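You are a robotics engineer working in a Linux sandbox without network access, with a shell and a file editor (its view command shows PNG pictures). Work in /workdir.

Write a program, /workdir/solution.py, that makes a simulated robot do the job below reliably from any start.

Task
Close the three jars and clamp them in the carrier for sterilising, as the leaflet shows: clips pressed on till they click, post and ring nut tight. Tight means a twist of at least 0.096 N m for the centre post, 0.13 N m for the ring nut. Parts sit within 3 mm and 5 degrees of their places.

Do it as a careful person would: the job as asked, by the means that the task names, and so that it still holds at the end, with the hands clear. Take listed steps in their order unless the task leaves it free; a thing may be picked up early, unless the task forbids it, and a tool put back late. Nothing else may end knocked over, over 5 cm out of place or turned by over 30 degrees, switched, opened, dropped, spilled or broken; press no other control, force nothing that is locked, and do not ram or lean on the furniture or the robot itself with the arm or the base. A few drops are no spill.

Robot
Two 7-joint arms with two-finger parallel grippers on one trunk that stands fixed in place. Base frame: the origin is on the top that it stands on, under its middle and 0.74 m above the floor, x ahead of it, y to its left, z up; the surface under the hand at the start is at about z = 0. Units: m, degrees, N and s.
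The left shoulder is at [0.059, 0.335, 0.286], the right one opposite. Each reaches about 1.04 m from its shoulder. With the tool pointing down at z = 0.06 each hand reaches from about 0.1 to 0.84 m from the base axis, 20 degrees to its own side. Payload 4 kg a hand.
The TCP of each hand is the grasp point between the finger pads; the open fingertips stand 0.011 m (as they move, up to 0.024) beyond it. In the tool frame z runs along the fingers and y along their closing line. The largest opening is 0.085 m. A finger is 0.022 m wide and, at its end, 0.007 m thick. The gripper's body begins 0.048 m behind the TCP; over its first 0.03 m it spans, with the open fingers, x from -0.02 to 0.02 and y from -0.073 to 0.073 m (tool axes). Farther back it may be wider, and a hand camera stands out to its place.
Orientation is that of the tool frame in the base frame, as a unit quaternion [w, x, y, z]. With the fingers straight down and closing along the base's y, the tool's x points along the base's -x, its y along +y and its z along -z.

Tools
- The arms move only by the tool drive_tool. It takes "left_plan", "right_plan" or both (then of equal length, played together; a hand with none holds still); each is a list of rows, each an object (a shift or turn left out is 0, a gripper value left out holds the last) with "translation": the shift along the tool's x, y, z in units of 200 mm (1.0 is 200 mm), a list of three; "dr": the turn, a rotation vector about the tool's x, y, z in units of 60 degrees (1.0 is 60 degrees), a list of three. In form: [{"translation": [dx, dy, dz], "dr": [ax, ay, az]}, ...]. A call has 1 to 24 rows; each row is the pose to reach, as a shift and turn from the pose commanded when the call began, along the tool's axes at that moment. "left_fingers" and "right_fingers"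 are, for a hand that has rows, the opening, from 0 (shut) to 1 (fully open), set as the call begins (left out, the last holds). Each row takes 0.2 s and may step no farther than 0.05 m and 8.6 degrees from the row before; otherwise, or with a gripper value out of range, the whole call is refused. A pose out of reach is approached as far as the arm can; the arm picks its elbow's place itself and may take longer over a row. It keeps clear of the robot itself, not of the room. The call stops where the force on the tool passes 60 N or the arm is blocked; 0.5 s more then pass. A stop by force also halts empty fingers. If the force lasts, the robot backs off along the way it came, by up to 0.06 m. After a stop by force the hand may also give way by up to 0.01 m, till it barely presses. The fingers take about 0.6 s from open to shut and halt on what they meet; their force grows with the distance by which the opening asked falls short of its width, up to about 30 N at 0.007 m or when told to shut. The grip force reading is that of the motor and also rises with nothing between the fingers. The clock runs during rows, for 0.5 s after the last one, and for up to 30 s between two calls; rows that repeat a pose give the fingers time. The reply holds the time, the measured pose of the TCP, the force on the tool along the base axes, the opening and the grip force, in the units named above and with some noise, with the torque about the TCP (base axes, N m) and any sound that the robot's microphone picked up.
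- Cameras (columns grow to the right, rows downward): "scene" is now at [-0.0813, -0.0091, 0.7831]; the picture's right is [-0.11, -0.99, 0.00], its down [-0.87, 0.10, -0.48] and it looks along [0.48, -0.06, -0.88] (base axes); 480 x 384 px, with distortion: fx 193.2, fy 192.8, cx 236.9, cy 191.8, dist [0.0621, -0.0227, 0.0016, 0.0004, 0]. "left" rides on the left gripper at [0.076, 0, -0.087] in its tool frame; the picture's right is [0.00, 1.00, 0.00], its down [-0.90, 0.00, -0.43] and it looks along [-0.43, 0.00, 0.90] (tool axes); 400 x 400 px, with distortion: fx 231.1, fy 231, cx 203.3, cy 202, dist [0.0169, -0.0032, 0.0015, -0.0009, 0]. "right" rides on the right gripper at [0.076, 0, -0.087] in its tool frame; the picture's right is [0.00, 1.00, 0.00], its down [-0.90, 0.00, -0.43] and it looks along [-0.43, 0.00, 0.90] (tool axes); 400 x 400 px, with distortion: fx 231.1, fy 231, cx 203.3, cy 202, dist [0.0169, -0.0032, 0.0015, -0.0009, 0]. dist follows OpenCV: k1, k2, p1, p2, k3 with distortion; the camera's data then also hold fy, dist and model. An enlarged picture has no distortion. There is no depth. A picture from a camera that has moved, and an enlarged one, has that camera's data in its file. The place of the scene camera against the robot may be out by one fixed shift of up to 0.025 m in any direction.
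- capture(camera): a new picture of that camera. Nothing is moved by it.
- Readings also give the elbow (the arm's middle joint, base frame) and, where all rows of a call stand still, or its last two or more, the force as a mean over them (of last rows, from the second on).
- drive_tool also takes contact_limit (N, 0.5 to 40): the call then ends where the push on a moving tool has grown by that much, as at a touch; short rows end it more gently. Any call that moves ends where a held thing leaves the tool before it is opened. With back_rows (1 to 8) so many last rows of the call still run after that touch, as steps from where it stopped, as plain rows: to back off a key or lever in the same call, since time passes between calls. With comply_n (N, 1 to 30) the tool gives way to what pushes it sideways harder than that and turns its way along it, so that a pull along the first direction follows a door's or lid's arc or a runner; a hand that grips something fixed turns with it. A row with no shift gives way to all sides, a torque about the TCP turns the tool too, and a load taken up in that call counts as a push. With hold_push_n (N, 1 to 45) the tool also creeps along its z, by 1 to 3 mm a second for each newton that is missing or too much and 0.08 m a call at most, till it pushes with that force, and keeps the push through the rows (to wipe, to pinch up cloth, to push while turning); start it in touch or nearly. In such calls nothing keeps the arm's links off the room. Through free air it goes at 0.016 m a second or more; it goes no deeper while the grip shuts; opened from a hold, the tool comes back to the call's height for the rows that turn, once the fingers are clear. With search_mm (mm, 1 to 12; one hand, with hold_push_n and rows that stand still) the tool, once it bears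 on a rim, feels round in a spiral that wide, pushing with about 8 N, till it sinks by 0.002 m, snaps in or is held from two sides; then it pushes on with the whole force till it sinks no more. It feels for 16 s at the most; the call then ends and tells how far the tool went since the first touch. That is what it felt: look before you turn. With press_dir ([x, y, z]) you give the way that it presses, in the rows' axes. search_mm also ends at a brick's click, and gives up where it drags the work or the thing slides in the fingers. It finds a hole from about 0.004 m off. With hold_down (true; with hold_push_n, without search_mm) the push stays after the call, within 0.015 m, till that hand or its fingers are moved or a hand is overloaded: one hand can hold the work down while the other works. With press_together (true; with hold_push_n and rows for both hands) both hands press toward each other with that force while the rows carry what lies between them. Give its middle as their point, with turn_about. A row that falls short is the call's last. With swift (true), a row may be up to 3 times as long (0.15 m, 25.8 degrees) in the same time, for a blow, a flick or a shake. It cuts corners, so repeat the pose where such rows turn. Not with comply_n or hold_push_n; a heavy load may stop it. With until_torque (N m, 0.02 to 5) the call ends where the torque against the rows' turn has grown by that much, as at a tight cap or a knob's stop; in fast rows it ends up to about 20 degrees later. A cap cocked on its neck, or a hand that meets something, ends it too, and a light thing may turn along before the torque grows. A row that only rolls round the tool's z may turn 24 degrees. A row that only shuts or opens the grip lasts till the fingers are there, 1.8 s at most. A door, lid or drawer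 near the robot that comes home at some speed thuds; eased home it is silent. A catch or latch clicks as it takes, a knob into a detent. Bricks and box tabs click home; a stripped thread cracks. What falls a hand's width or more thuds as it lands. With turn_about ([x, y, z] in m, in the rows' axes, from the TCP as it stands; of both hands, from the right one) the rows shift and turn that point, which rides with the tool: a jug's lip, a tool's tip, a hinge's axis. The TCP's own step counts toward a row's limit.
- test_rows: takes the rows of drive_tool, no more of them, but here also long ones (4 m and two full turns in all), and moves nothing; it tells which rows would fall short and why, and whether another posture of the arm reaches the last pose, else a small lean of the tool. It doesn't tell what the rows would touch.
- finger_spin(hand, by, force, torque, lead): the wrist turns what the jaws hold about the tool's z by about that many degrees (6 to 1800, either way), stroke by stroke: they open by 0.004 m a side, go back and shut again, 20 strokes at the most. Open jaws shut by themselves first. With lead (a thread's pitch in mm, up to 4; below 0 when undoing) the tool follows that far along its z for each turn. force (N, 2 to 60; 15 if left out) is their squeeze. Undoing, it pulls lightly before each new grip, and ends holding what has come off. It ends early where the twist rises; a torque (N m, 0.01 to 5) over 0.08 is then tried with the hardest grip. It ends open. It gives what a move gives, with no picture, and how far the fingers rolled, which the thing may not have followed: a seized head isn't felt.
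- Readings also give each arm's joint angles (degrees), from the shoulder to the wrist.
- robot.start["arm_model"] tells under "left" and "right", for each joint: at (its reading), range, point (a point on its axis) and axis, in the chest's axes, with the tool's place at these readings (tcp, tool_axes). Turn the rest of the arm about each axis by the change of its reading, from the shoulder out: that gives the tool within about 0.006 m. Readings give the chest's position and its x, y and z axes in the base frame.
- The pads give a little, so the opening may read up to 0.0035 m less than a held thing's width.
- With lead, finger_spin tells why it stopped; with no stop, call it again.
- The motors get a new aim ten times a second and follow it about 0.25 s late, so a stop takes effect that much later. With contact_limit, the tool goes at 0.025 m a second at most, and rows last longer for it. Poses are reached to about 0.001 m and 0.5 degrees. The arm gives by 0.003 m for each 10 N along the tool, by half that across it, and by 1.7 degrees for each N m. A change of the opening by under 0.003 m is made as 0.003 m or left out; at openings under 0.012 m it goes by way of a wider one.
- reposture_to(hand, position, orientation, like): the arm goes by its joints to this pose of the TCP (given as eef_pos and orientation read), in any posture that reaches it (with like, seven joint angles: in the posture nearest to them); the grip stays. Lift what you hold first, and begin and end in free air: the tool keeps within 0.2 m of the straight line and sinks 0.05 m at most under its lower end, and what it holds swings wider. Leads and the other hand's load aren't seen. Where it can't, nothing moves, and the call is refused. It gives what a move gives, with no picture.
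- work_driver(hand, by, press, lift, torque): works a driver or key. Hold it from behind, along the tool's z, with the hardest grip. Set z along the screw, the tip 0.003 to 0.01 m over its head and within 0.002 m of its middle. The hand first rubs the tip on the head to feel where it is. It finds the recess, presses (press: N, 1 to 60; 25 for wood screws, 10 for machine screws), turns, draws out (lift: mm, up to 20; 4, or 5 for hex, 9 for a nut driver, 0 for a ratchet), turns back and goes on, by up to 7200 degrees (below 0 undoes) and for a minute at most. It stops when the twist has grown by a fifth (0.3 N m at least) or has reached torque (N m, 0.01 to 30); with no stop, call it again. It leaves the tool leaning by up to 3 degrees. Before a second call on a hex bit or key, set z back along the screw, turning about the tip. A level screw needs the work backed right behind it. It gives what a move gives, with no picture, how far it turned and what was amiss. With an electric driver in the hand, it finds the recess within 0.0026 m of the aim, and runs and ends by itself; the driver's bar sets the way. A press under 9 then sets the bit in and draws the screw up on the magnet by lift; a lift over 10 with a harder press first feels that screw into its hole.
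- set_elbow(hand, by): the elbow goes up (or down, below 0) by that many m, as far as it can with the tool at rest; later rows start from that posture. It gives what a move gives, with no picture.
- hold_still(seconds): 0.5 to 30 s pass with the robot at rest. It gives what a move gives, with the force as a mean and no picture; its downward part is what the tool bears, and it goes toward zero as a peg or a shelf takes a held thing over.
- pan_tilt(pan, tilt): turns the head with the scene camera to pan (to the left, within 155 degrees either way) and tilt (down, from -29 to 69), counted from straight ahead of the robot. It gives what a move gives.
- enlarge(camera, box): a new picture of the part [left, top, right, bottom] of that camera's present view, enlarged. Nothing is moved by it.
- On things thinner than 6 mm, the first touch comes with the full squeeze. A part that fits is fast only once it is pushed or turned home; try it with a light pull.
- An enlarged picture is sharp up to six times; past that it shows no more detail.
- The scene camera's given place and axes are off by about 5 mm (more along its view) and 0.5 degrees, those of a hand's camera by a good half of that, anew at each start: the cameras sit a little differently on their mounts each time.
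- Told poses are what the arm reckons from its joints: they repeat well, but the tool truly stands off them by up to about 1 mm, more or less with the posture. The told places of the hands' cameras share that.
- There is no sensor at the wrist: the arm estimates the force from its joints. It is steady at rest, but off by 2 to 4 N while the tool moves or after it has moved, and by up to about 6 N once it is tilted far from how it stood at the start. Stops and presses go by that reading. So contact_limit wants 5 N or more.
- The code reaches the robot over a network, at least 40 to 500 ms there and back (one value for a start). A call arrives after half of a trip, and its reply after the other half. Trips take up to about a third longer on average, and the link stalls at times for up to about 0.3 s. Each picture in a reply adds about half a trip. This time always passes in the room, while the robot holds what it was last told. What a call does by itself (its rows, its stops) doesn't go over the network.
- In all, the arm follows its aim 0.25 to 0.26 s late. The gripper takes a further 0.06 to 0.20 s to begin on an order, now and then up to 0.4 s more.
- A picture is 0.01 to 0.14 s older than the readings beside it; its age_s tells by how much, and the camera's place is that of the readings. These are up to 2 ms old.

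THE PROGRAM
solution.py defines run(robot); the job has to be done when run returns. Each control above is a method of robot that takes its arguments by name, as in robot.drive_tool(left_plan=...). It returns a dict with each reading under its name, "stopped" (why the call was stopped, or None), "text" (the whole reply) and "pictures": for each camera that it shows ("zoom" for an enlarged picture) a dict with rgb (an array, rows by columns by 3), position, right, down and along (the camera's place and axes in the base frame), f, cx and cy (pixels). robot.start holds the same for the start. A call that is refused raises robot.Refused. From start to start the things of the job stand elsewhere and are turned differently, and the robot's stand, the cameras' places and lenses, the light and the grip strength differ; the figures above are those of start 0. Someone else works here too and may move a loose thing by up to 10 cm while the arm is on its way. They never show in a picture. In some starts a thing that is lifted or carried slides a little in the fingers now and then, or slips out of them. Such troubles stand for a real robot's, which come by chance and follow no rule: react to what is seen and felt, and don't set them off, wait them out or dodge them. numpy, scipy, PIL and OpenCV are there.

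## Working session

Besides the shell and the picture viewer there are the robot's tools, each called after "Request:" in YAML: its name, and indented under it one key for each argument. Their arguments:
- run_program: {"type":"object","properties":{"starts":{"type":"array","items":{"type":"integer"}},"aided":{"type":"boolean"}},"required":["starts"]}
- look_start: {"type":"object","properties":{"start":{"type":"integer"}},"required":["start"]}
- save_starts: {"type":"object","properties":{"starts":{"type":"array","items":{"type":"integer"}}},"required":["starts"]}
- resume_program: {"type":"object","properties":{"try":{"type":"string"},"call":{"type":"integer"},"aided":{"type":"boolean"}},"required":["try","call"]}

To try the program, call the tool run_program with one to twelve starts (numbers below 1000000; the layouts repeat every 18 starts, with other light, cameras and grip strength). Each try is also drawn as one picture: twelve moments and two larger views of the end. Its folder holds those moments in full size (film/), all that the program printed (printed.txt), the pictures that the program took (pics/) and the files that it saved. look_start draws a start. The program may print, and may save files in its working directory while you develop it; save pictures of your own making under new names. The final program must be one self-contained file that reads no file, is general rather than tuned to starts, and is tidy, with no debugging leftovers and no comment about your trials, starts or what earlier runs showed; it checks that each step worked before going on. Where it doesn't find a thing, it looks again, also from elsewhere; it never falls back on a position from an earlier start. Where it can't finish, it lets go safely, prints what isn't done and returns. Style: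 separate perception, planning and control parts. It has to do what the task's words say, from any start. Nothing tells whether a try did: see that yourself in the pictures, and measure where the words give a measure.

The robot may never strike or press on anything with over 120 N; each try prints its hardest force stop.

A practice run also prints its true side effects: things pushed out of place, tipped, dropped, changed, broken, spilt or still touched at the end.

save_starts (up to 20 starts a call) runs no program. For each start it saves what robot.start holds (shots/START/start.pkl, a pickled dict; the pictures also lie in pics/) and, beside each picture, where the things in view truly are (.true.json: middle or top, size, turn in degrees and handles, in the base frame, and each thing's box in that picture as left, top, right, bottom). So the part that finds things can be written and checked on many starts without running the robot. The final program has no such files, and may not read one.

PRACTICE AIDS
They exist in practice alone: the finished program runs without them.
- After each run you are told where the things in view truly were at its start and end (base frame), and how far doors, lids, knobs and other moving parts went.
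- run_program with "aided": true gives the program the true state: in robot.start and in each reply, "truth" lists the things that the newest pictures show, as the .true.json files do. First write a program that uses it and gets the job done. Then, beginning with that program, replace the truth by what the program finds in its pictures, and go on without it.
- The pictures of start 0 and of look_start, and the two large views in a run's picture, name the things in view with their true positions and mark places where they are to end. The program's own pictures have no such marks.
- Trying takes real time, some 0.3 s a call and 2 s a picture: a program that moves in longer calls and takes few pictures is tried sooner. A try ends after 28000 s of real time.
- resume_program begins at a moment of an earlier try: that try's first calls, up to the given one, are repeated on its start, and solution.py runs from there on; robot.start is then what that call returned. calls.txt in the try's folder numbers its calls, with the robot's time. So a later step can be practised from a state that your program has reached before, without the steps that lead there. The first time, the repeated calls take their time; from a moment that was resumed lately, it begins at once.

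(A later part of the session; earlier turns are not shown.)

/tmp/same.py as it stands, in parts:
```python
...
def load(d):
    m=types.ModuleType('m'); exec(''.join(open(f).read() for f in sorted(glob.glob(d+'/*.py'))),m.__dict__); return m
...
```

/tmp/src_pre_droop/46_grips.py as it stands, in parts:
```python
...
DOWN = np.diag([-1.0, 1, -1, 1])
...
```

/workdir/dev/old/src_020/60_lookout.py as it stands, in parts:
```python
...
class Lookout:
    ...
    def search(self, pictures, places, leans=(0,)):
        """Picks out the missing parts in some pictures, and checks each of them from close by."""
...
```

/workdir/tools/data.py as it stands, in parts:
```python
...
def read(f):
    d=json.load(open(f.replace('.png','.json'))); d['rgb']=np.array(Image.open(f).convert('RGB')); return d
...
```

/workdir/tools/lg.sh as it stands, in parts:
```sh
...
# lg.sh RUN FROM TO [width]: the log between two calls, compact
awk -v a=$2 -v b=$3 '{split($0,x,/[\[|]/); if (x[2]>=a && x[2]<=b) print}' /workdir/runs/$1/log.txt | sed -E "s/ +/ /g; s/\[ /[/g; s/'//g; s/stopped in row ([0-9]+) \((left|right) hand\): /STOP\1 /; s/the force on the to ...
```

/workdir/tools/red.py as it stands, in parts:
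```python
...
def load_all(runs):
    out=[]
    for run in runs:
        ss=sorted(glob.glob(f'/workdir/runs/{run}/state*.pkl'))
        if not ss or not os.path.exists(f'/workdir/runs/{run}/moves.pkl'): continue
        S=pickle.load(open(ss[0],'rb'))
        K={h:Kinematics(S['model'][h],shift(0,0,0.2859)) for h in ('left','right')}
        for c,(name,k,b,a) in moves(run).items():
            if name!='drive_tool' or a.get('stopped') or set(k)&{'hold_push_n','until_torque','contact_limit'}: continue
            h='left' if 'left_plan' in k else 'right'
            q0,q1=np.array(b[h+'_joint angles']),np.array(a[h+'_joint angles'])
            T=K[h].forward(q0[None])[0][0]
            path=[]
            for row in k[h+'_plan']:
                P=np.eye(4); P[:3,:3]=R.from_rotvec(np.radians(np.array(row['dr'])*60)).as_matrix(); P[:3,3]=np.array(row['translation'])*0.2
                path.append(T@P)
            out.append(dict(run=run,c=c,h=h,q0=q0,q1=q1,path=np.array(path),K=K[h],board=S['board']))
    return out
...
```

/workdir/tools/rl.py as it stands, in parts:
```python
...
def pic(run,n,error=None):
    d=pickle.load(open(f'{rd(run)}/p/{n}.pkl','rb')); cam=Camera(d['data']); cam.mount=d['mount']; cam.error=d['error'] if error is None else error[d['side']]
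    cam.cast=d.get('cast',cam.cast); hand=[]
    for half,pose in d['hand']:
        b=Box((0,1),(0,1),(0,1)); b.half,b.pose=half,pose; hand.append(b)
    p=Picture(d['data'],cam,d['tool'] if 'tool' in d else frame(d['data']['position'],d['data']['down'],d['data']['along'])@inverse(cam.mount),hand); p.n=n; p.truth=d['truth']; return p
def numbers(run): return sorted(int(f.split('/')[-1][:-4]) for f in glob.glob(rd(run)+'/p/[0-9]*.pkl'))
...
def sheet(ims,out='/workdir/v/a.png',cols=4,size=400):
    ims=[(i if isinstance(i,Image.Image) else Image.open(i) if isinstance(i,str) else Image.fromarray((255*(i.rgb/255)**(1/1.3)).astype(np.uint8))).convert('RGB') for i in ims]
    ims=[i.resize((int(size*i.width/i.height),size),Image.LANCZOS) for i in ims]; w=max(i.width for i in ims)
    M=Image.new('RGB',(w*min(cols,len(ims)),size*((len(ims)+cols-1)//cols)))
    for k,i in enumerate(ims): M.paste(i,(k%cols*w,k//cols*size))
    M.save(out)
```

```bash
cd /workdir; awk -F'[][|]' '$2>=436 && $2<=506' runs/030_start61/log.txt | grep -E "drive|repos|next_move|fit jar|CLEAR" | sed "s/'contact_limit'/cl/; s/stopped in row/ROW/" | cut -c1-150 | grep -v " 1 {'fingers" ; cd tools;  OMP_NUM_THREADS=1 python3 - <<'E'
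from rl import *
for n in numbers('030_start61'):
    if 440<n<513:
        d=pickle.load(open(f'/workdir/runs/030_start61/p/{n}.pkl','rb'))
        print(n,[(t['centre'],t['tilt']) for t in d['truth'] if 'jar' in t['name'] and 'leaf' not in t['name']])
sheet([pic('030_start61',n) for n in (506,509,512)],cols=3,size=400)
E
```

```text
[437|916s] next_move left jar (273.1,86.2,10.0|y-5.7 t0.0) w62/0 pitch 0->0 SEAT (297.8,-54.8,18.7|y15.0 t0.0) cost 66 cpu 1.5
[439|923s]     . drive l 10  [273.3  86.3 131. ] F [-0.3, -1.4, 1.7] Mz 0.03 o 0.0749 g 0.0 
[441|925s]   fit jar 0.72/765 c1.64 (273.3,86.5,11.7|y-5.7 t0.0) d [0.3 0.3 1.7] 0.0 TRUE(273,86,50|y-96 t0 z10-90)
[442|928s]     . drive l 5 {cl: 8} [273.3  86.2  85.8] F [0.3, -1.0, 2.3] Mz 0.04 o 0.0749 g 0.0 
[446|932s]   fit jar 0.68/757 c1.71 (273.4,86.4,11.6|y-5.7 t0.0) d [ 0.1 -0.2  1.6] 0.0 TRUE(274,86,50|y-96 t0 z10-90)
[447|934s]     . drive l 4  [273.6  87.2 110.9] F [0.4, -0.5, -2.6] Mz 0.03 o 0.0611 g 39.6 
[450|938s]     . drive l 8  [297.9 -54.8 125. ] F [-0.5, -0.4, -0.4] Mz -0.05 o 0.0611 g 39.8 
[454|942s]     . drive l 3  [298.9 -55.  112.5] F [0.1, 1.3, 0.7] Mz 0.01 o 0.0611 g 39.9 
[457|946s]     . drive l 9 {cl: 6.0} [299.1 -55.7  95.4] F [0.0, -0.4, -2.1] Mz 0.04 o 0.0611 g 39.3 ['ROW 9 (left hand): the force on the tool change
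[459|949s]     . drive l 3  [298.8 -54.  140.1] F [2.4, -0.8, 0.0] Mz 0.04 o 0.0742 g 0.2 
[461|950s]   fit jar 0.61/736 c1.31 (299.3,-55.8,20.5|y14.9 t0.6) d [ 0.6 -0.9  1.8] 0.6 TRUE(299,-56,59|y-76 t0 z19-99)
[462|952s] next_move left jar (220.8,144.4,10.0|y-6.7 t0.0) w62/0 pitch 15->15 SEAT (384.2,-103.6,18.7|y-74.7 t0.0) cost 196 cpu 0.7
[464|956s]     . drive l 5  [230.6 132.6 129.9] F [-0.3, 0.0, 0.1] Mz 0.01 o 0.0742 g 0.1 
[466|957s]   fit jar 0.61/771 c1.40 (220.9,144.3,11.6|y-6.7 t0.0) d [ 0.1 -0.   1.6] 0.0 TRUE(221,144,50|y83 t0 z10-90)
[467|960s]     . drive l 5 {cl: 8} [223.8 140.7  86.2] F [0.7, -0.6, 0.7] Mz 0.13 o 0.0742 g 0.0 
[471|964s]   fit jar 0.58/764 c1.34 (221.1,144.1,11.4|y-6.7 t0.0) d [ 0.3 -0.2  1.4] 0.0 TRUE(221,144,50|y82 t0 z10-90)
[472|967s]     . drive l 4  [223.6 141.6 110.9] F [0.2, -0.2, -2.2] Mz -0.08 o 0.0614 g 39.9 
[475|973s]     . drive l 18  [ 381.6 -106.6  125.4] F [1.5, 0.5, -0.2] Mz 0.06 o 0.0614 g 39.7 
[479|977s]     . drive l 3  [ 380.7 -107.   113.1] F [0.3, 1.1, 0.7] Mz 0.08 o 0.0614 g 40.2 
[482|982s]     . drive l 9 {cl: 6.0} [ 380.9 -107.5   95.6] F [-0.2, 0.4, -1.3] Mz 0.03 o 0.0614 g 40.1 ['ROW 9 (left hand): the force on the tool cha
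[484|984s]     . drive l 3  [ 374.8 -116.6  139.1] F [0.1, 0.1, -0.5] Mz 0.02 o 0.0749 g 0.2 
[486|986s]   fit jar 0.61/742 c1.41 (382.2,-104.5,21.0|y-74.7 t0.3) d [-0.8 -0.5  2.3] 0.3 TRUE(383,-104,59|y14 t0 z19-99)
[487|987s] next_move left seal (414.7,235.3,18.0|y180.0 t0.0) w10/0 pitch 15->15 SEAT (383.2,-5.4,89.2|y60.1 t0.0) cost 240 cpu 1.4
[489|996s]     . drive l 21  [387.3 236.   93.8] F [0.0, 0.1, 2.3] Mz 0.08 o 0.0224 g 0.0 
[492|1000s]     . drive l 6 {cl: 8} [376.2 236.   40.3] F [0.2, -0.3, 2.7] Mz 0.11 o 0.0224 g 0.0 
[494|1003s]     . drive l 2  [376.1 234.8  40.8] F [0.0, 0.1, 1.1] Mz 0.11 o 0.0224 g 0.1 
[498|1008s]     . drive l 4  [376.4 234.4  65.4] F [1.5, -0.2, -0.1] Mz 0.01 o 0.0099 g 39.2 
[501|1014s]     . drive l 18  [402.1  28.4 135.9] F [-0.9, 2.3, 0.6] Mz -0.16 o 0.0 g 29.5 ['ROW 18 (left hand): the held thing left the tool; the com
[501|1014s] !! drive_tool ROW 18 (left hand): the held thing left the tool; the commanded pose is now the measured 
[501|1014s] CLEAR HAND <run_path>.Setback: the left arm was stopped: ROW 18 (left hand): the held thing left the tool; the commanded pose is n
[503|1018s]     . drive l 3 {cl: 10} [395.5  17.7 179.2] F [0.1, 0.5, -1.3] Mz -0.08 o 0.0221 g 0.0 
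[504|1021s]     . drive l 4  [417.8  71.2 272.3] F [-2.2, 1.9, -1.7] Mz -0.17 o 0.0221 g 0.0 
441 [([0.221, 0.144, 0.05], 0), ([0.273, 0.086, 0.05], 0), ([0.383, -0.006, 0.059], 0), ([0.315, -0.055, 0.012], 0)]
446 [([0.221, 0.144, 0.05], 0), ([0.274, 0.086, 0.05], 0), ([0.383, -0.006, 0.059], 0), ([0.315, -0.055, 0.012], 0)]
449 [([0.221, 0.144, 0.05], 0), ([0.273, 0.087, 0.074], 0), ([0.383, -0.006, 0.059], 0), ([0.315, -0.055, 0.012], 0)]
452 [([0.221, 0.144, 0.05], 0), ([0.298, -0.055, 0.088], 0), ([0.383, -0.006, 0.059], 0), ([0.315, -0.055, 0.012], 0)]
453 [([0.221, 0.144, 0.05], 0), ([0.298, -0.055, 0.088], 0), ([0.383, -0.006, 0.059], 0), ([0.315, -0.055, 0.012], 0)]
456 [([0.221, 0.144, 0.05], 0), ([0.299, -0.055, 0.076], 0), ([0.383, -0.006, 0.059], 0), ([0.315, -0.055, 0.012], 0)]
461 [([0.221, 0.144, 0.05], 0), ([0.299, -0.056, 0.059], 0), ([0.383, -0.006, 0.059], 0)]
466 [([0.221, 0.144, 0.05], 0), ([0.299, -0.056, 0.059], 0), ([0.383, -0.006, 0.059], 0), ([0.315, -0.055, 0.012], 0)]
471 [([0.221, 0.144, 0.05], 0), ([0.299, -0.056, 0.059], 0), ([0.383, -0.006, 0.059], 0), ([0.315, -0.055, 0.012], 0)]
474 [([0.221, 0.145, 0.075], 0), ([0.299, -0.056, 0.059], 0), ([0.383, -0.006, 0.059], 0), ([0.315, -0.055, 0.012], 0)]
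477 [([0.384, -0.103, 0.089], 0), ([0.299, -0.056, 0.059], 0), ([0.383, -0.006, 0.059], 0)]
478 [([0.384, -0.103, 0.089], 0), ([0.299, -0.056, 0.059], 0), ([0.383, -0.006, 0.059], 0)]
481 [([0.383, -0.104, 0.077], 0), ([0.299, -0.056, 0.059], 0), ([0.383, -0.006, 0.059], 0)]
486 [([0.383, -0.104, 0.059], 0), ([0.299, -0.056, 0.059], 0), ([0.383, -0.006, 0.059], 0)]
491 [([0.383, -0.104, 0.059], 0), ([0.299, -0.056, 0.059], 0), ([0.383, -0.006, 0.059], 0)]
497 [([0.383, -0.104, 0.059], 0), ([0.299, -0.056, 0.059], 0), ([0.383, -0.006, 0.059], 0)]
500 [([0.383, -0.104, 0.059], 0), ([0.299, -0.056, 0.059], 0), ([0.383, -0.006, 0.059], 0)]
506 [([0.381, -0.107, 0.059], 0), ([0.297, -0.059, 0.059], 0), ([0.381, -0.014, 0.064], 53)]
509 [([0.381, -0.107, 0.059], 0), ([0.297, -0.059, 0.059], 0), ([0.381, -0.014, 0.064], 53), ([0.315, -0.055, 0.012], 0)]
512 [([0.381, -0.107, 0.059], 0), ([0.297, -0.059, 0.059], 0), ([0.381, -0.014, 0.064], 53)]
```

View /workdir/v/a.png

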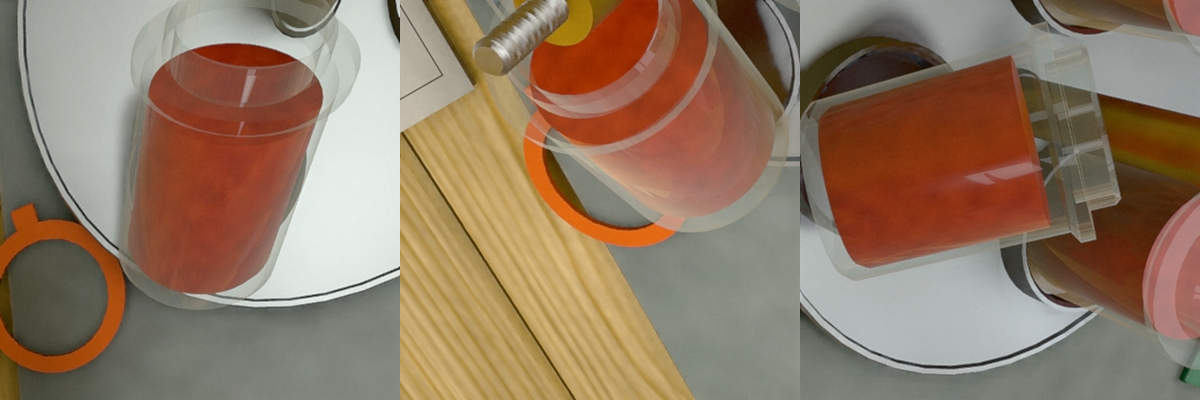

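```bash
cd /workdir; for r in runs/02[3-7]_start* runs/030_start*; do [ -f $r/log.txt ] || continue; n=$(tail -3 $r/log.txt | grep -oE "^\[[0-9]+" | tail -1 | tr -d '['); d=$(awk '/next_move (left|right)/{k=$4} /CLEAR HAND.*(left the tool|slipped out)/{printf "%s@%s ", k, substr($1,2,index($1,"|")-2)}' $r/log.txt); m=$(grep -cE "CLEAR HAND.*(not where|did not close|met something)" $r/log.txt); o=$(grep -E "CLEAR HAND" $r/log.txt | grep -vcE "not where|did not close|met something|left the tool|slipped out"); f=$(grep -c "tighten 2[0-9][0-9][0-9].*True" $r/log.txt); echo "$(basename $r) n=$n fin=$f mv=$m oth=$o $d"; done | column -c 200
```

```text
bash: column: command not found
```

```bash
cd /workdir; cat > tools/stats.sh <<'E'
#!/bin/bash
for r in "$@"; do [ -f $r/log.txt ] || continue; n=$(tail -30 $r/log.txt | grep -oE "^\[[0-9]+" | tail -1 | tr -d '['); d=$(awk '/next_move (left|right)/{k=$4} /CLEAR HAND.*(left the tool|slipped out)/{printf "%s@%s ", k, substr($1,2,index($1,"|")-2)}' $r/log.txt); m=$(grep -cE "CLEAR HAND.*(not where|did not close|met something)" $r/log.txt); o=$(grep -E "CLEAR HAND" $r/log.txt | grep -vcE "not where|did not close|met something|left the tool|slipped out"); f=$(grep -c "tighten 2[0-9][0-9][0-9].*True" $r/log.txt); echo -n "$(basename $r | sed s/_start/:/) n$n fin$f mv$m oth$o $d| "; done; echo
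E
chmod +x tools/stats.sh; tools/stats.sh runs/02[3-7]_start* runs/030_start*
```

```text
023:1 n1267 fin1 mv1 oth6 | 023:10 n1003 fin1 mv1 oth0 | 023:2 n1062 fin1 mv1 oth0 | 023:3 n1299 fin1 mv1 oth2 | 023:4 n1185 fin1 mv0 oth1 | 023:5 n1017 fin1 mv0 oth2 | 023:6 n1108 fin1 mv1 oth1 | 023:7 n617 fin0 mv1 oth1 | 023:8 n1169 fin1 mv1 oth0 | 024:7 n592 fin0 mv0 oth0 | 025:54 n1036 fin1 mv0 oth1 | 025:55 n1042 fin1 mv1 oth0 | 025:61 n1140 fin1 mv0 oth2 | 025:63 n1025 fin1 mv1 oth0 | 025:65 n1062 fin1 mv0 oth0 holder@904 | 025:66 n1167 fin1 mv0 oth0 jar@358 jar@452 | 025:67 n990 fin1 mv0 oth0 | 025:68 n1123 fin1 mv1 oth1 | 025:69 n1288 fin1 mv0 oth0 | 025:70 n1289 fin1 mv2 oth1 | 025:71 n1173 fin1 mv1 oth0 | 027:54 n960 fin1 mv0 oth0 | 027:55 n1159 fin1 mv1 oth0 seal@445 clip@846 | 027:57 n1121 fin1 mv0 oth0 | 027:61 n1534 fin0 mv4 oth0 jar@360 | 027:70 n1685 fin0 mv1 oth2 | 027:72 n1073 fin1 mv1 oth0 | 027:74 n1315 fin1 mv0 oth0 | 027:75 n1206 fin1 mv1 oth0 lid@711 | 027:76 n1129 fin1 mv0 oth0 | 027:77 n1102 fin1 mv0 oth0 | 027:78 n1136 fin1 mv1 oth0 | 030:100 n974 fin1 mv0 oth0 | 030:101 n1105 fin1 mv1 oth0 | 030:102 n1048 fin1 mv0 oth1 | 030:103 n499 fin0 mv0 oth0 seal@362 | 030:104 n1046 fin1 mv1 oth0 | 030:105 n1309 fin1 mv1 oth2 jar@555 lid@818 | 030:107 n1187 fin1 mv1 oth1 | 030:22 n1300 fin0 mv1 oth9 | 030:61 n933 fin0 mv1 oth2 seal@501 seal@544 | 030:70 n1177 fin1 mv0 oth0 | 030:98 n1134 fin1 mv2 oth0 | 030:99 n1807 fin0 mv4 oth1 clip@1445 | 
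```

```bash
cd /workdir; python3 - <<'E'
import re,glob,collections,numpy as np
S=collections.defaultdict(list)
for f in glob.glob('runs/02[57]_start*/log.txt')+glob.glob('runs/030_start*/log.txt'):
    if '030_start61' in f or '030_start22' in f or '030_start99' in f: continue
    kind=None; picked=False; last=None
    for l in open(f):
        m=re.search(r'next_move (left|right) (\w+) .* (SEAT|DOWN)',l)
        if m: kind=m[2]; picked=False; last=None
        if '] pick ' in l: picked=True
        m=re.search(r'\]\s+fit (jar|carrier|post|holder) ([\d.]+)/(\d+)',l)
        if m and picked: last=(m[1],float(m[2]),int(m[3]),f.split('/')[1]+l.split('|')[0])
        if '] line_up (' in l and last: S[kind,last[0]].append(last[1:]); picked=False
for k,v in S.items():
    v.sort(); print(k,len(v),np.percentile([x[0] for x in v],[0,2,10,50]).round(2),v[:3])
C=[]
for f in glob.glob('runs/02[57]_start*/log.txt')+glob.glob('runs/030_start*/log.txt'):
    L=open(f).read().split('\n')
    for i,l in enumerate(L):
        if l.endswith('check_seat'):
            m=re.search(r'fit (\w+) ([\d.]+)/(\d+)',L[i+1])
            if m: C.append((m[1],float(m[2])))
for k in('jar','seal','holder'): print(k,np.percentile([s for n,s in C if n==k],[0,2,10,50]))
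E
```

```text
('post', 'carrier') 31 [0.49 0.52 0.54 0.6 ] [(0.49, 611, '030_start104[257'), (0.54, 606, '025_start65[259'), (0.54, 606, '030_start103[252')]
('jar', 'carrier') 91 [0.4  0.44 0.51 0.57] [(0.4, 374, '027_start75[486'), (0.44, 371, '027_start74[607'), (0.44, 373, '025_start65[316')]
('seal', 'jar') 87 [0.33 0.45 0.48 0.57] [(0.33, 194, '025_start68[521'), (0.41, 581, '030_start101[525'), (0.46, 550, '030_start105[707')]
('lid', 'jar') 85 [0.39 0.46 0.51 0.61] [(0.39, 448, '030_start104[531'), (0.44, 395, '027_start76[637'), (0.47, 539, '025_start54[579')]
('clip', 'jar') 84 [0.46 0.52 0.54 0.62] [(0.46, 407, '030_start98[971'), (0.52, 426, '027_start54[698'), (0.52, 440, '025_start54[870')]
('holder', 'post') 28 [0.47 0.5  0.59 0.71] [(0.47, 14, '025_start69[1144'), (0.53, 199, '025_start63[889'), (0.58, 166, '027_start78[1003')]
('nut', 'holder') 28 [0.61 0.62 0.64 0.71] [(0.61, 319, '027_start54[882'), (0.62, 247, '027_start78[1059'), (0.63, 321, '030_start98[1056')]
jar [0.39   0.4396 0.489  0.595 ]
seal [0.23   0.4676 0.564  0.73  ]
holder [0.55  0.577 0.637 0.695]
```

```bash
cd /workdir; cp -r src /tmp/src_031; cat src/00_head.py; cat tools/ed.py; sed -n 120,200p dev/dbg.py; cat dev/all.py; ls runs/030_start99/state* runs/030_start103/state* runs/030_start61/state* | tr '\n' ' ' | sed 's/runs.030_start//g'
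```

```text
"""Closes three jars and clamps them in the sterilising carrier.

The steps follow the leaflet: centre post, jars, seals, lids, clips, holder, ring nut.
Lengths are in metres and angles in degrees; a pose is a 4 x 4 matrix in the base frame.
"""
import contextlib
import copy
import functools
import itertools

import cv2
import numpy as np
from scipy import ndimage
from scipy.spatial import ConvexHull
from scipy.spatial.transform import Rotation

MM = 0.001
X, Y, Z = np.eye(3)


class Setback(Exception):
    """A step did not work out, but may be tried again."""


class Unreachable(Setback):
    """There is no free way to a pose."""


def persist(step, *arguments, tries=3):
    """Takes a step, and takes it again if it does not work out."""
    for _ in range(tries - 1):
        with contextlib.suppress(Setback):
            return step(*arguments)
    return step(*arguments)


def sub(p,*pairs):
    s=open(p).read()
    for a,b in zip(pairs[::2],pairs[1::2]):
        assert a in s,(p,a); s=s.replace(a,b)
    open(p,'w').write(s)
def between(p,a,b,new):
    s=open(p).read(); i=s.index(a); j=s.index(b,i+1) if b else len(s); open(p,'w').write(s[:i]+new+s[j:])
    if not sys.exc_info()[0]: return _clear(self,arm)
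    D.setbacks+=1; log('CLEAR HAND',traceback.format_exc().strip().split('\n')[-1][:130])
    if D.setbacks>globals().get('LIMIT',9): raise Enough()
    return _clear(self,arm)
Handler.clear_hand=clear
_fill=Job.fill
def fill(self,seat):
    r=_fill(self,seat); self.link.call('hold_still',seconds=0.5)
    pickle.dump(state(self),open(f'state{D.n}.pkl','wb')); log('DONE',seat.kind.name,seat.part and pp(seat.part.pose),seat.part and true_near(seat.kind,seat.part.middle())); return r
Job.fill=fill
def restore(robot,blob,fresh=False):
    S=pickle.loads(base64.b64decode(blob)); D.n=3 if fresh else S['n']+3
    start=robot.start; start['arm_model']=S['model']; start.setdefault('pictures',{})
    for side in('left','right'): start['pictures'][side]=robot.capture(camera=side)['pictures'][side]
    r=robot.hold_still(seconds=0.5); start.update({k:v for k,v in r.items() if k!='pictures'})
    global find_board
    find_board=lambda link:S['board']
    job=Job(robot); space=job.crew.space; space.parts=[]
    for name,pose,*flags in S['parts']:
        p=job.lookout.carrier if name=='carrier' else Part(KINDS[name],pose)
        p.pose=pose; p.held,p.lost,p.fitted=flags; space.parts.append(p)
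    for seat,i in zip(job.seats,S['seats']): seat.part=None if i is None else space.parts[i]
    for a,s in zip(job.crew.arms,S['arms']):
        a.aim,a.camera.error,a.camera.mount,a.resting=s['aim'],s['error'],s['mount'],s['resting']
        a.camera.cast,a.rest_posture=s['cast'],s['rest']
        if fresh: a.aim,a.resting,a.rest_posture=a.tool,False,a.posture; continue
        a.load=Load(s['opening'],None if s['part'] is None else space.parts[s['part']],s['hold'])
    return job
def checkpoint(job):
    job.link.call('hold_still',seconds=0.5); pickle.dump(state(job),open(f'state{D.n}.pkl','wb')); log('CHECKPOINT')
def begin(robot):
    if 'BLOB' in globals(): return restore(robot,BLOB)
    job=Job(robot); job.lookout.survey(); checkpoint(job); return job
def run(robot):
    t0=time.time()
    try:
        job=begin(robot)
        for seat in job.seats:
            if not seat.part: job.fill(seat)
        job.wind_up()
    except Exception: log(traceback.format_exc()[-500:],loud=True)
    log('END real %.0f min cpu %.0f min rss %.0f MB'%((time.time()-t0)/60,time.process_time()/60,resource.getrusage(resource.RUSAGE_SELF).ru_maxrss/1024),loud=True)
103/state236.pkl 103/state265.pkl 103/state297.pkl 103/state323.pkl 103/state348.pkl 103/state441.pkl 103/state481.pkl 61/state348.pkl 61/state378.pkl 61/state407.pkl 61/state462.pkl 61/state487.pkl 99/state227.pkl 99/state258.pkl 99/state288.pkl 99/state314.pkl 99/state340.pkl 99/state389.pkl 99/state428.pkl 99/state468.pkl 99/state495.pkl 99/state521.pkl 99/state546.pkl 99/state617.pkl 
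```

```bash
cd /workdir && wc -l src/* && cat build.sh && cat src/00_head.py src/10_geometry.py src/20_parts.py
```

```text
    36 src/00_head.py
   229 src/10_geometry.py
    94 src/20_parts.py
   114 src/30_picture.py
   129 src/32_fit.py
   223 src/34_search.py
   108 src/40_kin.py
   418 src/42_space.py
    52 src/44_views.py
   103 src/46_grips.py
   262 src/48_moves.py
   223 src/50_arm.py
   339 src/60_lookout.py
   153 src/70_handler.py
   184 src/80_job.py
    12 src/90_run.py
  2679 total
#!/bin/bash
# build.sh [experiment file [state.pkl]]: without one, the final program
cd /workdir
if [ -n "$1" ]; then cat $(ls src/*.py | grep -v 90_) dev/dbg.py "$1" > solution.py; else cat src/*.py > solution.py; fi
if [ -n "$2" ]; then echo "BLOB='$(base64 -w0 $2)'" >> solution.py; fi
python3 -m py_compile solution.py && rm -rf __pycache__
"""Closes three jars and clamps them in the sterilising carrier.

The steps follow the leaflet: centre post, jars, seals, lids, clips, holder, ring nut.
Lengths are in metres and angles in degrees; a pose is a 4 x 4 matrix in the base frame.
"""
import contextlib
import copy
import functools
import itertools

import cv2
import numpy as np
from scipy import ndimage
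from scipy.spatial import ConvexHull
from scipy.spatial.transform import Rotation

MM = 0.001
X, Y, Z = np.eye(3)


class Setback(Exception):
    """A step did not work out, but may be tried again."""


class Unreachable(Setback):
    """There is no free way to a pose."""


def persist(step, *arguments, tries=3):
    """Takes a step, and takes it again if it does not work out."""
    for _ in range(tries - 1):
        with contextlib.suppress(Setback):
            return step(*arguments)
    return step(*arguments)


# ======================================================================================
# Geometry
# ======================================================================================

def norm(v):
    v = np.asarray(v)
    return np.sqrt(np.einsum("...i,...i", v, v))


def unit(v):
    v = np.asarray(v, float)
    return v / np.maximum(norm(v), 1e-12)[..., None]


def wrap(angle, period=360.0):
    return (angle + period / 2) % period - period / 2


def heading(angle):
    return np.array([np.cos(np.radians(angle)), np.sin(np.radians(angle)), 0.0])


def bearing(v):
    return np.degrees(np.arctan2(v[1], v[0]))


def angle_between(a, b):
    return np.degrees(np.arccos(np.clip(np.sum(unit(a) * unit(b), axis=-1), -1, 1)))


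def shift(x, y=None, z=None):
    pose = np.eye(4)
    pose[:3, 3] = x if y is None else (x, y, z)
    return pose


def turn(axis, angle):
    pose = np.eye(4)
    pose[:3, :3] = Rotation.from_rotvec(unit(axis) * np.radians(angle)).as_matrix()
    return pose


def frame(origin, y_axis, z_axis):
    """The pose with this z axis and a y axis as near to the given one as can be."""
    z_axis = unit(z_axis)
    x_axis = unit(np.cross(y_axis, z_axis))
    pose = shift(origin)
    pose[:3, :3] = np.c_[x_axis, np.cross(z_axis, x_axis), z_axis]
    return pose


def inverse(pose):
    return np.linalg.inv(pose)


def carry(pose, points):
    """Points (n, 3) moved by a pose, or by each of a stack of poses."""
    points = np.asarray(points, float)
    moved = points @ np.swapaxes(pose[..., :3, :3], -1, -2)
    return moved + (pose[..., None, :3, 3] if points.ndim > 1 else pose[..., :3, 3])


def twist(vector):
    """The small move given by a shift and a rotation vector (radians)."""
    pose = shift(vector[:3])
    pose[:3, :3] = Rotation.from_rotvec(vector[3:]).as_matrix()
    return pose


def turn_vector(a, b):
    """The rotation vector, in the axes of a, that turns pose a into pose b."""
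    return Rotation.from_matrix(a[:3, :3].T @ b[:3, :3]).as_rotvec(degrees=True)


def turns_between(a, b):
    """The angles by which poses are turned against each other."""
    return np.degrees(np.arccos(np.clip(((a[..., :3, :3] * b[..., :3, :3]).sum((-1, -2)) - 1) / 2, -1, 1)))


def gap(a, b):
    """The distance and the angle between two poses."""
    return norm(a[:3, 3] - b[:3, 3]), norm(turn_vector(a, b))


def turned_about(pose, point, axis, angle):
    return shift(point) @ turn(axis, angle) @ shift(-np.asarray(point)) @ pose


def line(a, b, step=0.04, angle=7.5, extra_turns=0, rows=1):
    """At least so many rows of evenly spaced poses from just after a to b; turns about the vertical may be added."""
    swing = Rotation.from_matrix(b[:3, :3] @ a[:3, :3].T)
    spin = 2 * np.degrees(np.arctan2(*swing.as_quat(canonical=True)[2:]))
    lean = (Rotation.from_euler("z", -spin, degrees=True) * swing).as_rotvec(degrees=True)
    spin += 360 * extra_turns
    count = max(norm(b[:3, 3] - a[:3, 3]) / step, np.hypot(spin, norm(lean)) / angle, rows, 1)
    share = np.linspace(0, 1, int(np.ceil(count - 1e-6)) + 1)[1:, None]
    turns = (Rotation.from_rotvec(share * spin * Z, degrees=True)
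             * Rotation.from_rotvec(share * lean, degrees=True))
    poses = np.tile(np.eye(4), (len(share), 1, 1))
    poses[:, :3, :3] = turns.as_matrix() @ a[:3, :3]
    poses[:, :3, 3] = a[:3, 3] + share * (b[:3, 3] - a[:3, 3])
    return poses


def polyline(poses, **spacing):
    return np.concatenate([line(a, b, **spacing) for a, b in zip(poses, poses[1:])])


def ticks(low, high, spacing):
    """The middles of equal stretches, none longer than spacing."""
    count = max(1, int(np.ceil((high - low) / spacing - 1e-6)))
    return low + (np.arange(count) + 0.5) * (high - low) / count


def grid(*axes):
    return np.stack(np.meshgrid(*axes, indexing="ij"), -1).reshape(-1, len(axes))


def spokes(radius, spacing):
    angles = ticks(0, 2 * np.pi, min(spacing / radius, 0.5))
    return np.c_[np.cos(angles), np.sin(angles), 0 * angles]


def edge_rows(pose, points, tangents, bulge=0.0):
    """Rows of point, tangent and bulge; the outline of a round body lies a bulge beside its centre line."""
    tangents = np.broadcast_to(tangents, points.shape) @ pose[:3, :3].T
    return np.c_[carry(pose, points), tangents, np.full(len(points), bulge)]


class Box:
    """A box given by its extents along the axes of a pose."""

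    def __init__(self, xs, ys, zs, pose=np.eye(4), scale=1.0):
        low, high = np.sort(np.array([xs, ys, zs], float) * scale).T
        self.half = (high - low) / 2
        self.pose = pose @ shift((high + low) / 2)

    def distance(self, points):
        beyond = np.abs((points - self.pose[:3, 3]) @ self.pose[:3, :3]) - self.half
        deepest = np.maximum(np.maximum(beyond[..., 0], beyond[..., 1]), beyond[..., 2])
        return norm(np.maximum(beyond, 0)) + np.minimum(deepest, 0)

    def corners(self):
        return carry(self.pose, np.array(list(itertools.product((-1, 1), repeat=3))) * self.half)

    def surface(self, spacing):
        steps = [np.linspace(-h, h, int(np.ceil(2 * h / spacing)) + 1) for h in self.half]
        points = grid(*steps)
        return carry(self.pose, points[(np.abs(points) > self.half - 1e-9).any(1)])

    def edges(self, spacing):
        rows = []
        for axis, signs in itertools.product(range(3), itertools.product((-1, 1), repeat=2)):
            if self.half[axis] > 1.5 * MM:
                along = ticks(-self.half[axis], self.half[axis], spacing)[:, None] * np.eye(3)[axis]
                rows.append(edge_rows(self.pose, along + np.insert(signs, axis, 0) * self.half, np.eye(3)[axis]))
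        return np.concatenate(rows)


class Cylinder:
    """A cylinder or tube round the z axis of a pose; its sizes are given in millimetres."""

    def __init__(self, radius, heights, bore=0.0, pose=np.eye(4)):
        self.radius, self.bore, self.pose = radius * MM, bore * MM, pose
        self.low, self.high = np.array(heights) * MM
        self.walls = [self.radius, self.bore] if bore else [self.radius]

    def distance(self, points):
        local = (points - self.pose[:3, 3]) @ self.pose[:3, :3]
        r, z = norm(local[..., :2]), local[..., 2]
        across = np.maximum(r - self.radius, self.bore - r) if self.bore else r - self.radius
        along = np.maximum(z - self.high, self.low - z)
        return np.hypot(np.maximum(across, 0), np.maximum(along, 0)) + np.minimum(np.maximum(across, along), 0)

    def surface(self, spacing):
        heights = np.linspace(self.low, self.high, int(np.ceil((self.high - self.low) / spacing)) + 1)
        circles = [(self.radius, z) for z in heights]
        circles += itertools.product(np.arange(self.bore or spacing / 2, self.radius, spacing), (self.low, self.high))
        return carry(self.pose, np.concatenate([r * spokes(r, spacing) + z * Z for r, z in circles]))

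    def edges(self, spacing):
        rows = [edge_rows(self.pose, r * spokes(r, spacing) + z * Z, np.cross(Z, spokes(r, spacing)))
                for r, z in itertools.product(self.walls, (self.low, self.high))]
        axis = ticks(self.low, self.high, spacing)[:, None] * Z
        return np.concatenate(rows + [edge_rows(self.pose, axis, Z, side * self.radius) for side in (1, -1)])


class Circle:
    """An edge alone, round the z axis of a pose; its sizes are given in millimetres."""

    def __init__(self, radius, height, pose=np.eye(4)):
        self.radius, self.height, self.pose = radius * MM, height * MM, pose

    def edges(self, spacing):
        out = spokes(self.radius, spacing)
        return edge_rows(self.pose, self.radius * out + self.height * Z, np.cross(Z, out))


class Torus:
    """A ring of round section about the z axis of a pose; its sizes are given in millimetres."""

    def __init__(self, radius, thickness, pose):
        self.radius, self.tube, self.pose = radius * MM, thickness / 2 * MM, pose

    def distance(self, points):
        local = (points - self.pose[:3, 3]) @ self.pose[:3, :3]
        return np.hypot(norm(local[..., :2]) - self.radius, local[..., 2]) - self.tube

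    def surface(self, spacing):
        out = spokes(self.radius, spacing)
        return carry(self.pose, np.concatenate([self.radius * out + self.tube * n for n in (out, -out, Z, -Z)]))

    def edges(self, spacing):
        out = spokes(self.radius, spacing)
        return np.concatenate([edge_rows(self.pose, self.radius * out, np.cross(Z, out), side * self.tube)
                               for side in (1, -1)])


def moved(solid, pose):
    twin = copy.copy(solid)
    twin.pose = pose @ solid.pose
    return twin


def nearest(solids, points):
    """The signed distance from each point to the nearest of some solids."""
    return np.min([solid.distance(points) for solid in solids], axis=0)


# ======================================================================================
# The parts
# ======================================================================================

def block(xs, ys, zs, pose=np.eye(4)):
    return Box(xs, ys, zs, pose, scale=MM)


class Kind:
    """A kind of part, in a frame that has z up and its origin under the middle when it stands.

    solids give its shape; where it is of glass, shown are the edges that can be seen and opaque
    what hides things. A turn about z by period leaves it as it was (0: any turn does).
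    rests are the directions in its frame that may point up when it lies on the table.
    colour is a hue, the spread of that hue and the least saturation.
    Rounded edges make it look smaller than it is: looks is the share that shows and the doubt about that.
    """

    def __init__(self, name, solids, period, rests=(Z,), colour=None, shown=None, opaque=None, spacing=2 * MM,
                 looks=(0.996, 0.005)):
        self.name, self.solids, self.period, self.rests, self.colour = name, solids, period, unit(rests), colour
        self.opaque = solids if opaque is None else opaque
        self.edges = np.concatenate([solid.edges(spacing) for solid in shown or solids])
        self.surface = np.concatenate([solid.surface(1.5 * spacing) for solid in solids])
        self.hull = self.surface[ConvexHull(self.surface).vertices]
        self.extents = np.c_[self.hull.min(0), self.hull.max(0)]
        self.middle = self.extents.mean(1) * (1 if period == 360 else Z)
        self.radius = norm(self.hull - self.middle).max()
        self.outline = self.surface[::len(self.surface) // 150 + 1]
        share, self.doubt = looks
        self.edges[:, :3] = self.middle + share * (self.edges[:, :3] - self.middle)
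        self.edges[:, 6] *= share


RED, ORANGE, BRASS, GREEN, PALE_GREEN = (7, 7, 0.45), (18, 6, 0.7), (41, 8, 0.78), (143, 25, 0.33), (130, 45, 0.16)
BOARD_TOP, STICK_HEIGHT = 10 * MM, 8 * MM
CARRIER_ON_BOARD = shift(0.04, 0, BOARD_TOP) @ turn(Z, 60)
RING_PLACES = [turn(Z, angle) @ shift(57 * MM, 0, 0) for angle in (0, 120, 240)]

BOARD = Kind("board", [block((-150, 150), (-350, 350), (0, 10))], 180, spacing=8 * MM)
STICKS = Kind("sticks", [block((-30, 30), (side * 8, side * 14), (-STICK_HEIGHT / MM, 0)) for side in (1, -1)], 180)
CARRIER = Kind("carrier", [Cylinder(98, (0, 6.5)), Cylinder(95, (6.5, 8.7)), Cylinder(11, (8.7, 14.3)),
                           Cylinder(4, (14.3, 29)), *(Cylinder(31.2, (8.7, 18.7), 29, ring) for ring in RING_PLACES)],
               120, spacing=4 * MM, looks=(0.996, 0.002))
POST = Kind("post", [Cylinder(9, (0, 97.5)), Cylinder(4, (97.5, 123)), Cylinder(2.9, (123, 124.3))],
            0, (Z, X), BRASS, looks=(0.995, 0.02))
JAR = Kind("jar", [Cylinder(27.5, (0, 66.5)), Cylinder(31, (66.5, 70.5)), Cylinder(22.5, (70.5, 80))],
           0, (Z, X + 0.05 * Z, -Z), RED, opaque=[Cylinder(24.9, (4.5, 59.5))], looks=(0.998, 0.002),
           shown=[Cylinder(24.9, (4.5, 59.5)), Cylinder(27.5, (1, 65)), Circle(31, 66.5), Circle(31, 70.5),
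                  Circle(22.7, 70.5), Circle(21.4, 79.8), Circle(20, 78)])
SEAL = Kind("seal", [Cylinder(30.5, (0, 2.5), 23.1), block((30, 37.7), (-5, 5), (0, 2.5))],
            360, colour=ORANGE, looks=(1.0, 0.002))
LID = Kind("lid", [Cylinder(30.7, (0, 12.3)), Cylinder(12.1, (12.3, 15))],
           0, (Z, -Z), PALE_GREEN, opaque=[], looks=(0.993, 0.003),
           shown=[Cylinder(30.7, (0.2, 10.7)), Circle(29, 12.4), Circle(24.6, 0), Circle(23.7, 7.8),
                  Circle(12.1, 12.3), Circle(12.1, 15)])
CLIP = Kind("clip", [block((-34, 34), (-7, 7), (26, 28)), block((-9, 9), (-7, 7), (38, 40)),
                     *(block((side * a, side * b), (-7, 7), zs) for side in (1, -1)
                       for a, b, zs in ((32.4, 34, (0, 26)), (30.4, 32.4, (1, 3)), (7, 9, (28, 38))))],
            180, (Z, Y, X, -Z))
HOLDER = Kind("holder", [Cylinder(14, (0, 16.2), 4.4),
                         *(block((12, 65.8), (-7.5, 7.5), (0.5, 3.8), turn(Z, angle)) for angle in (0, 120, 240))],
              120, (Z, -Z), GREEN, looks=(0.997, 0.012))
NUT = Kind("nut", [Cylinder(13.9, (0, 14.1)), Cylinder(12, (14.1, 17.2)),
                   Torus(15.9, 6.4, shift(0, 0, 34.1 * MM) @ turn(X, 90))],
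           180, (Z, Y - 0.29 * Z, Y + 0.8 * X, Y - 0.8 * X), BRASS)

JAR_REVERSED = turned_about(np.eye(4), 32 * MM * Z, X, 180)
STOCK = {SEAL: 3, HOLDER: 1, JAR: 3, LID: 3, NUT: 1, POST: 1, CLIP: 3}


class Part:
    """One thing on the table, with its pose as last seen; it is lost while that pose is not to be trusted."""

    def __init__(self, kind, pose):
        self.kind, self.pose = kind, pose
        self.held = self.lost = self.fitted = False

    def middle(self):
        return carry(self.pose, self.kind.middle)

    def placed(self, solids):
        return [moved(solid, self.pose) for solid in solids]

    def tilt(self):
        return angle_between(self.pose[:3, 2], Z)

    def foot(self):
        return carry(self.pose, self.kind.hull)[:, 2].min()

    def bounds(self):
        return Box(*self.kind.extents, self.pose)
```

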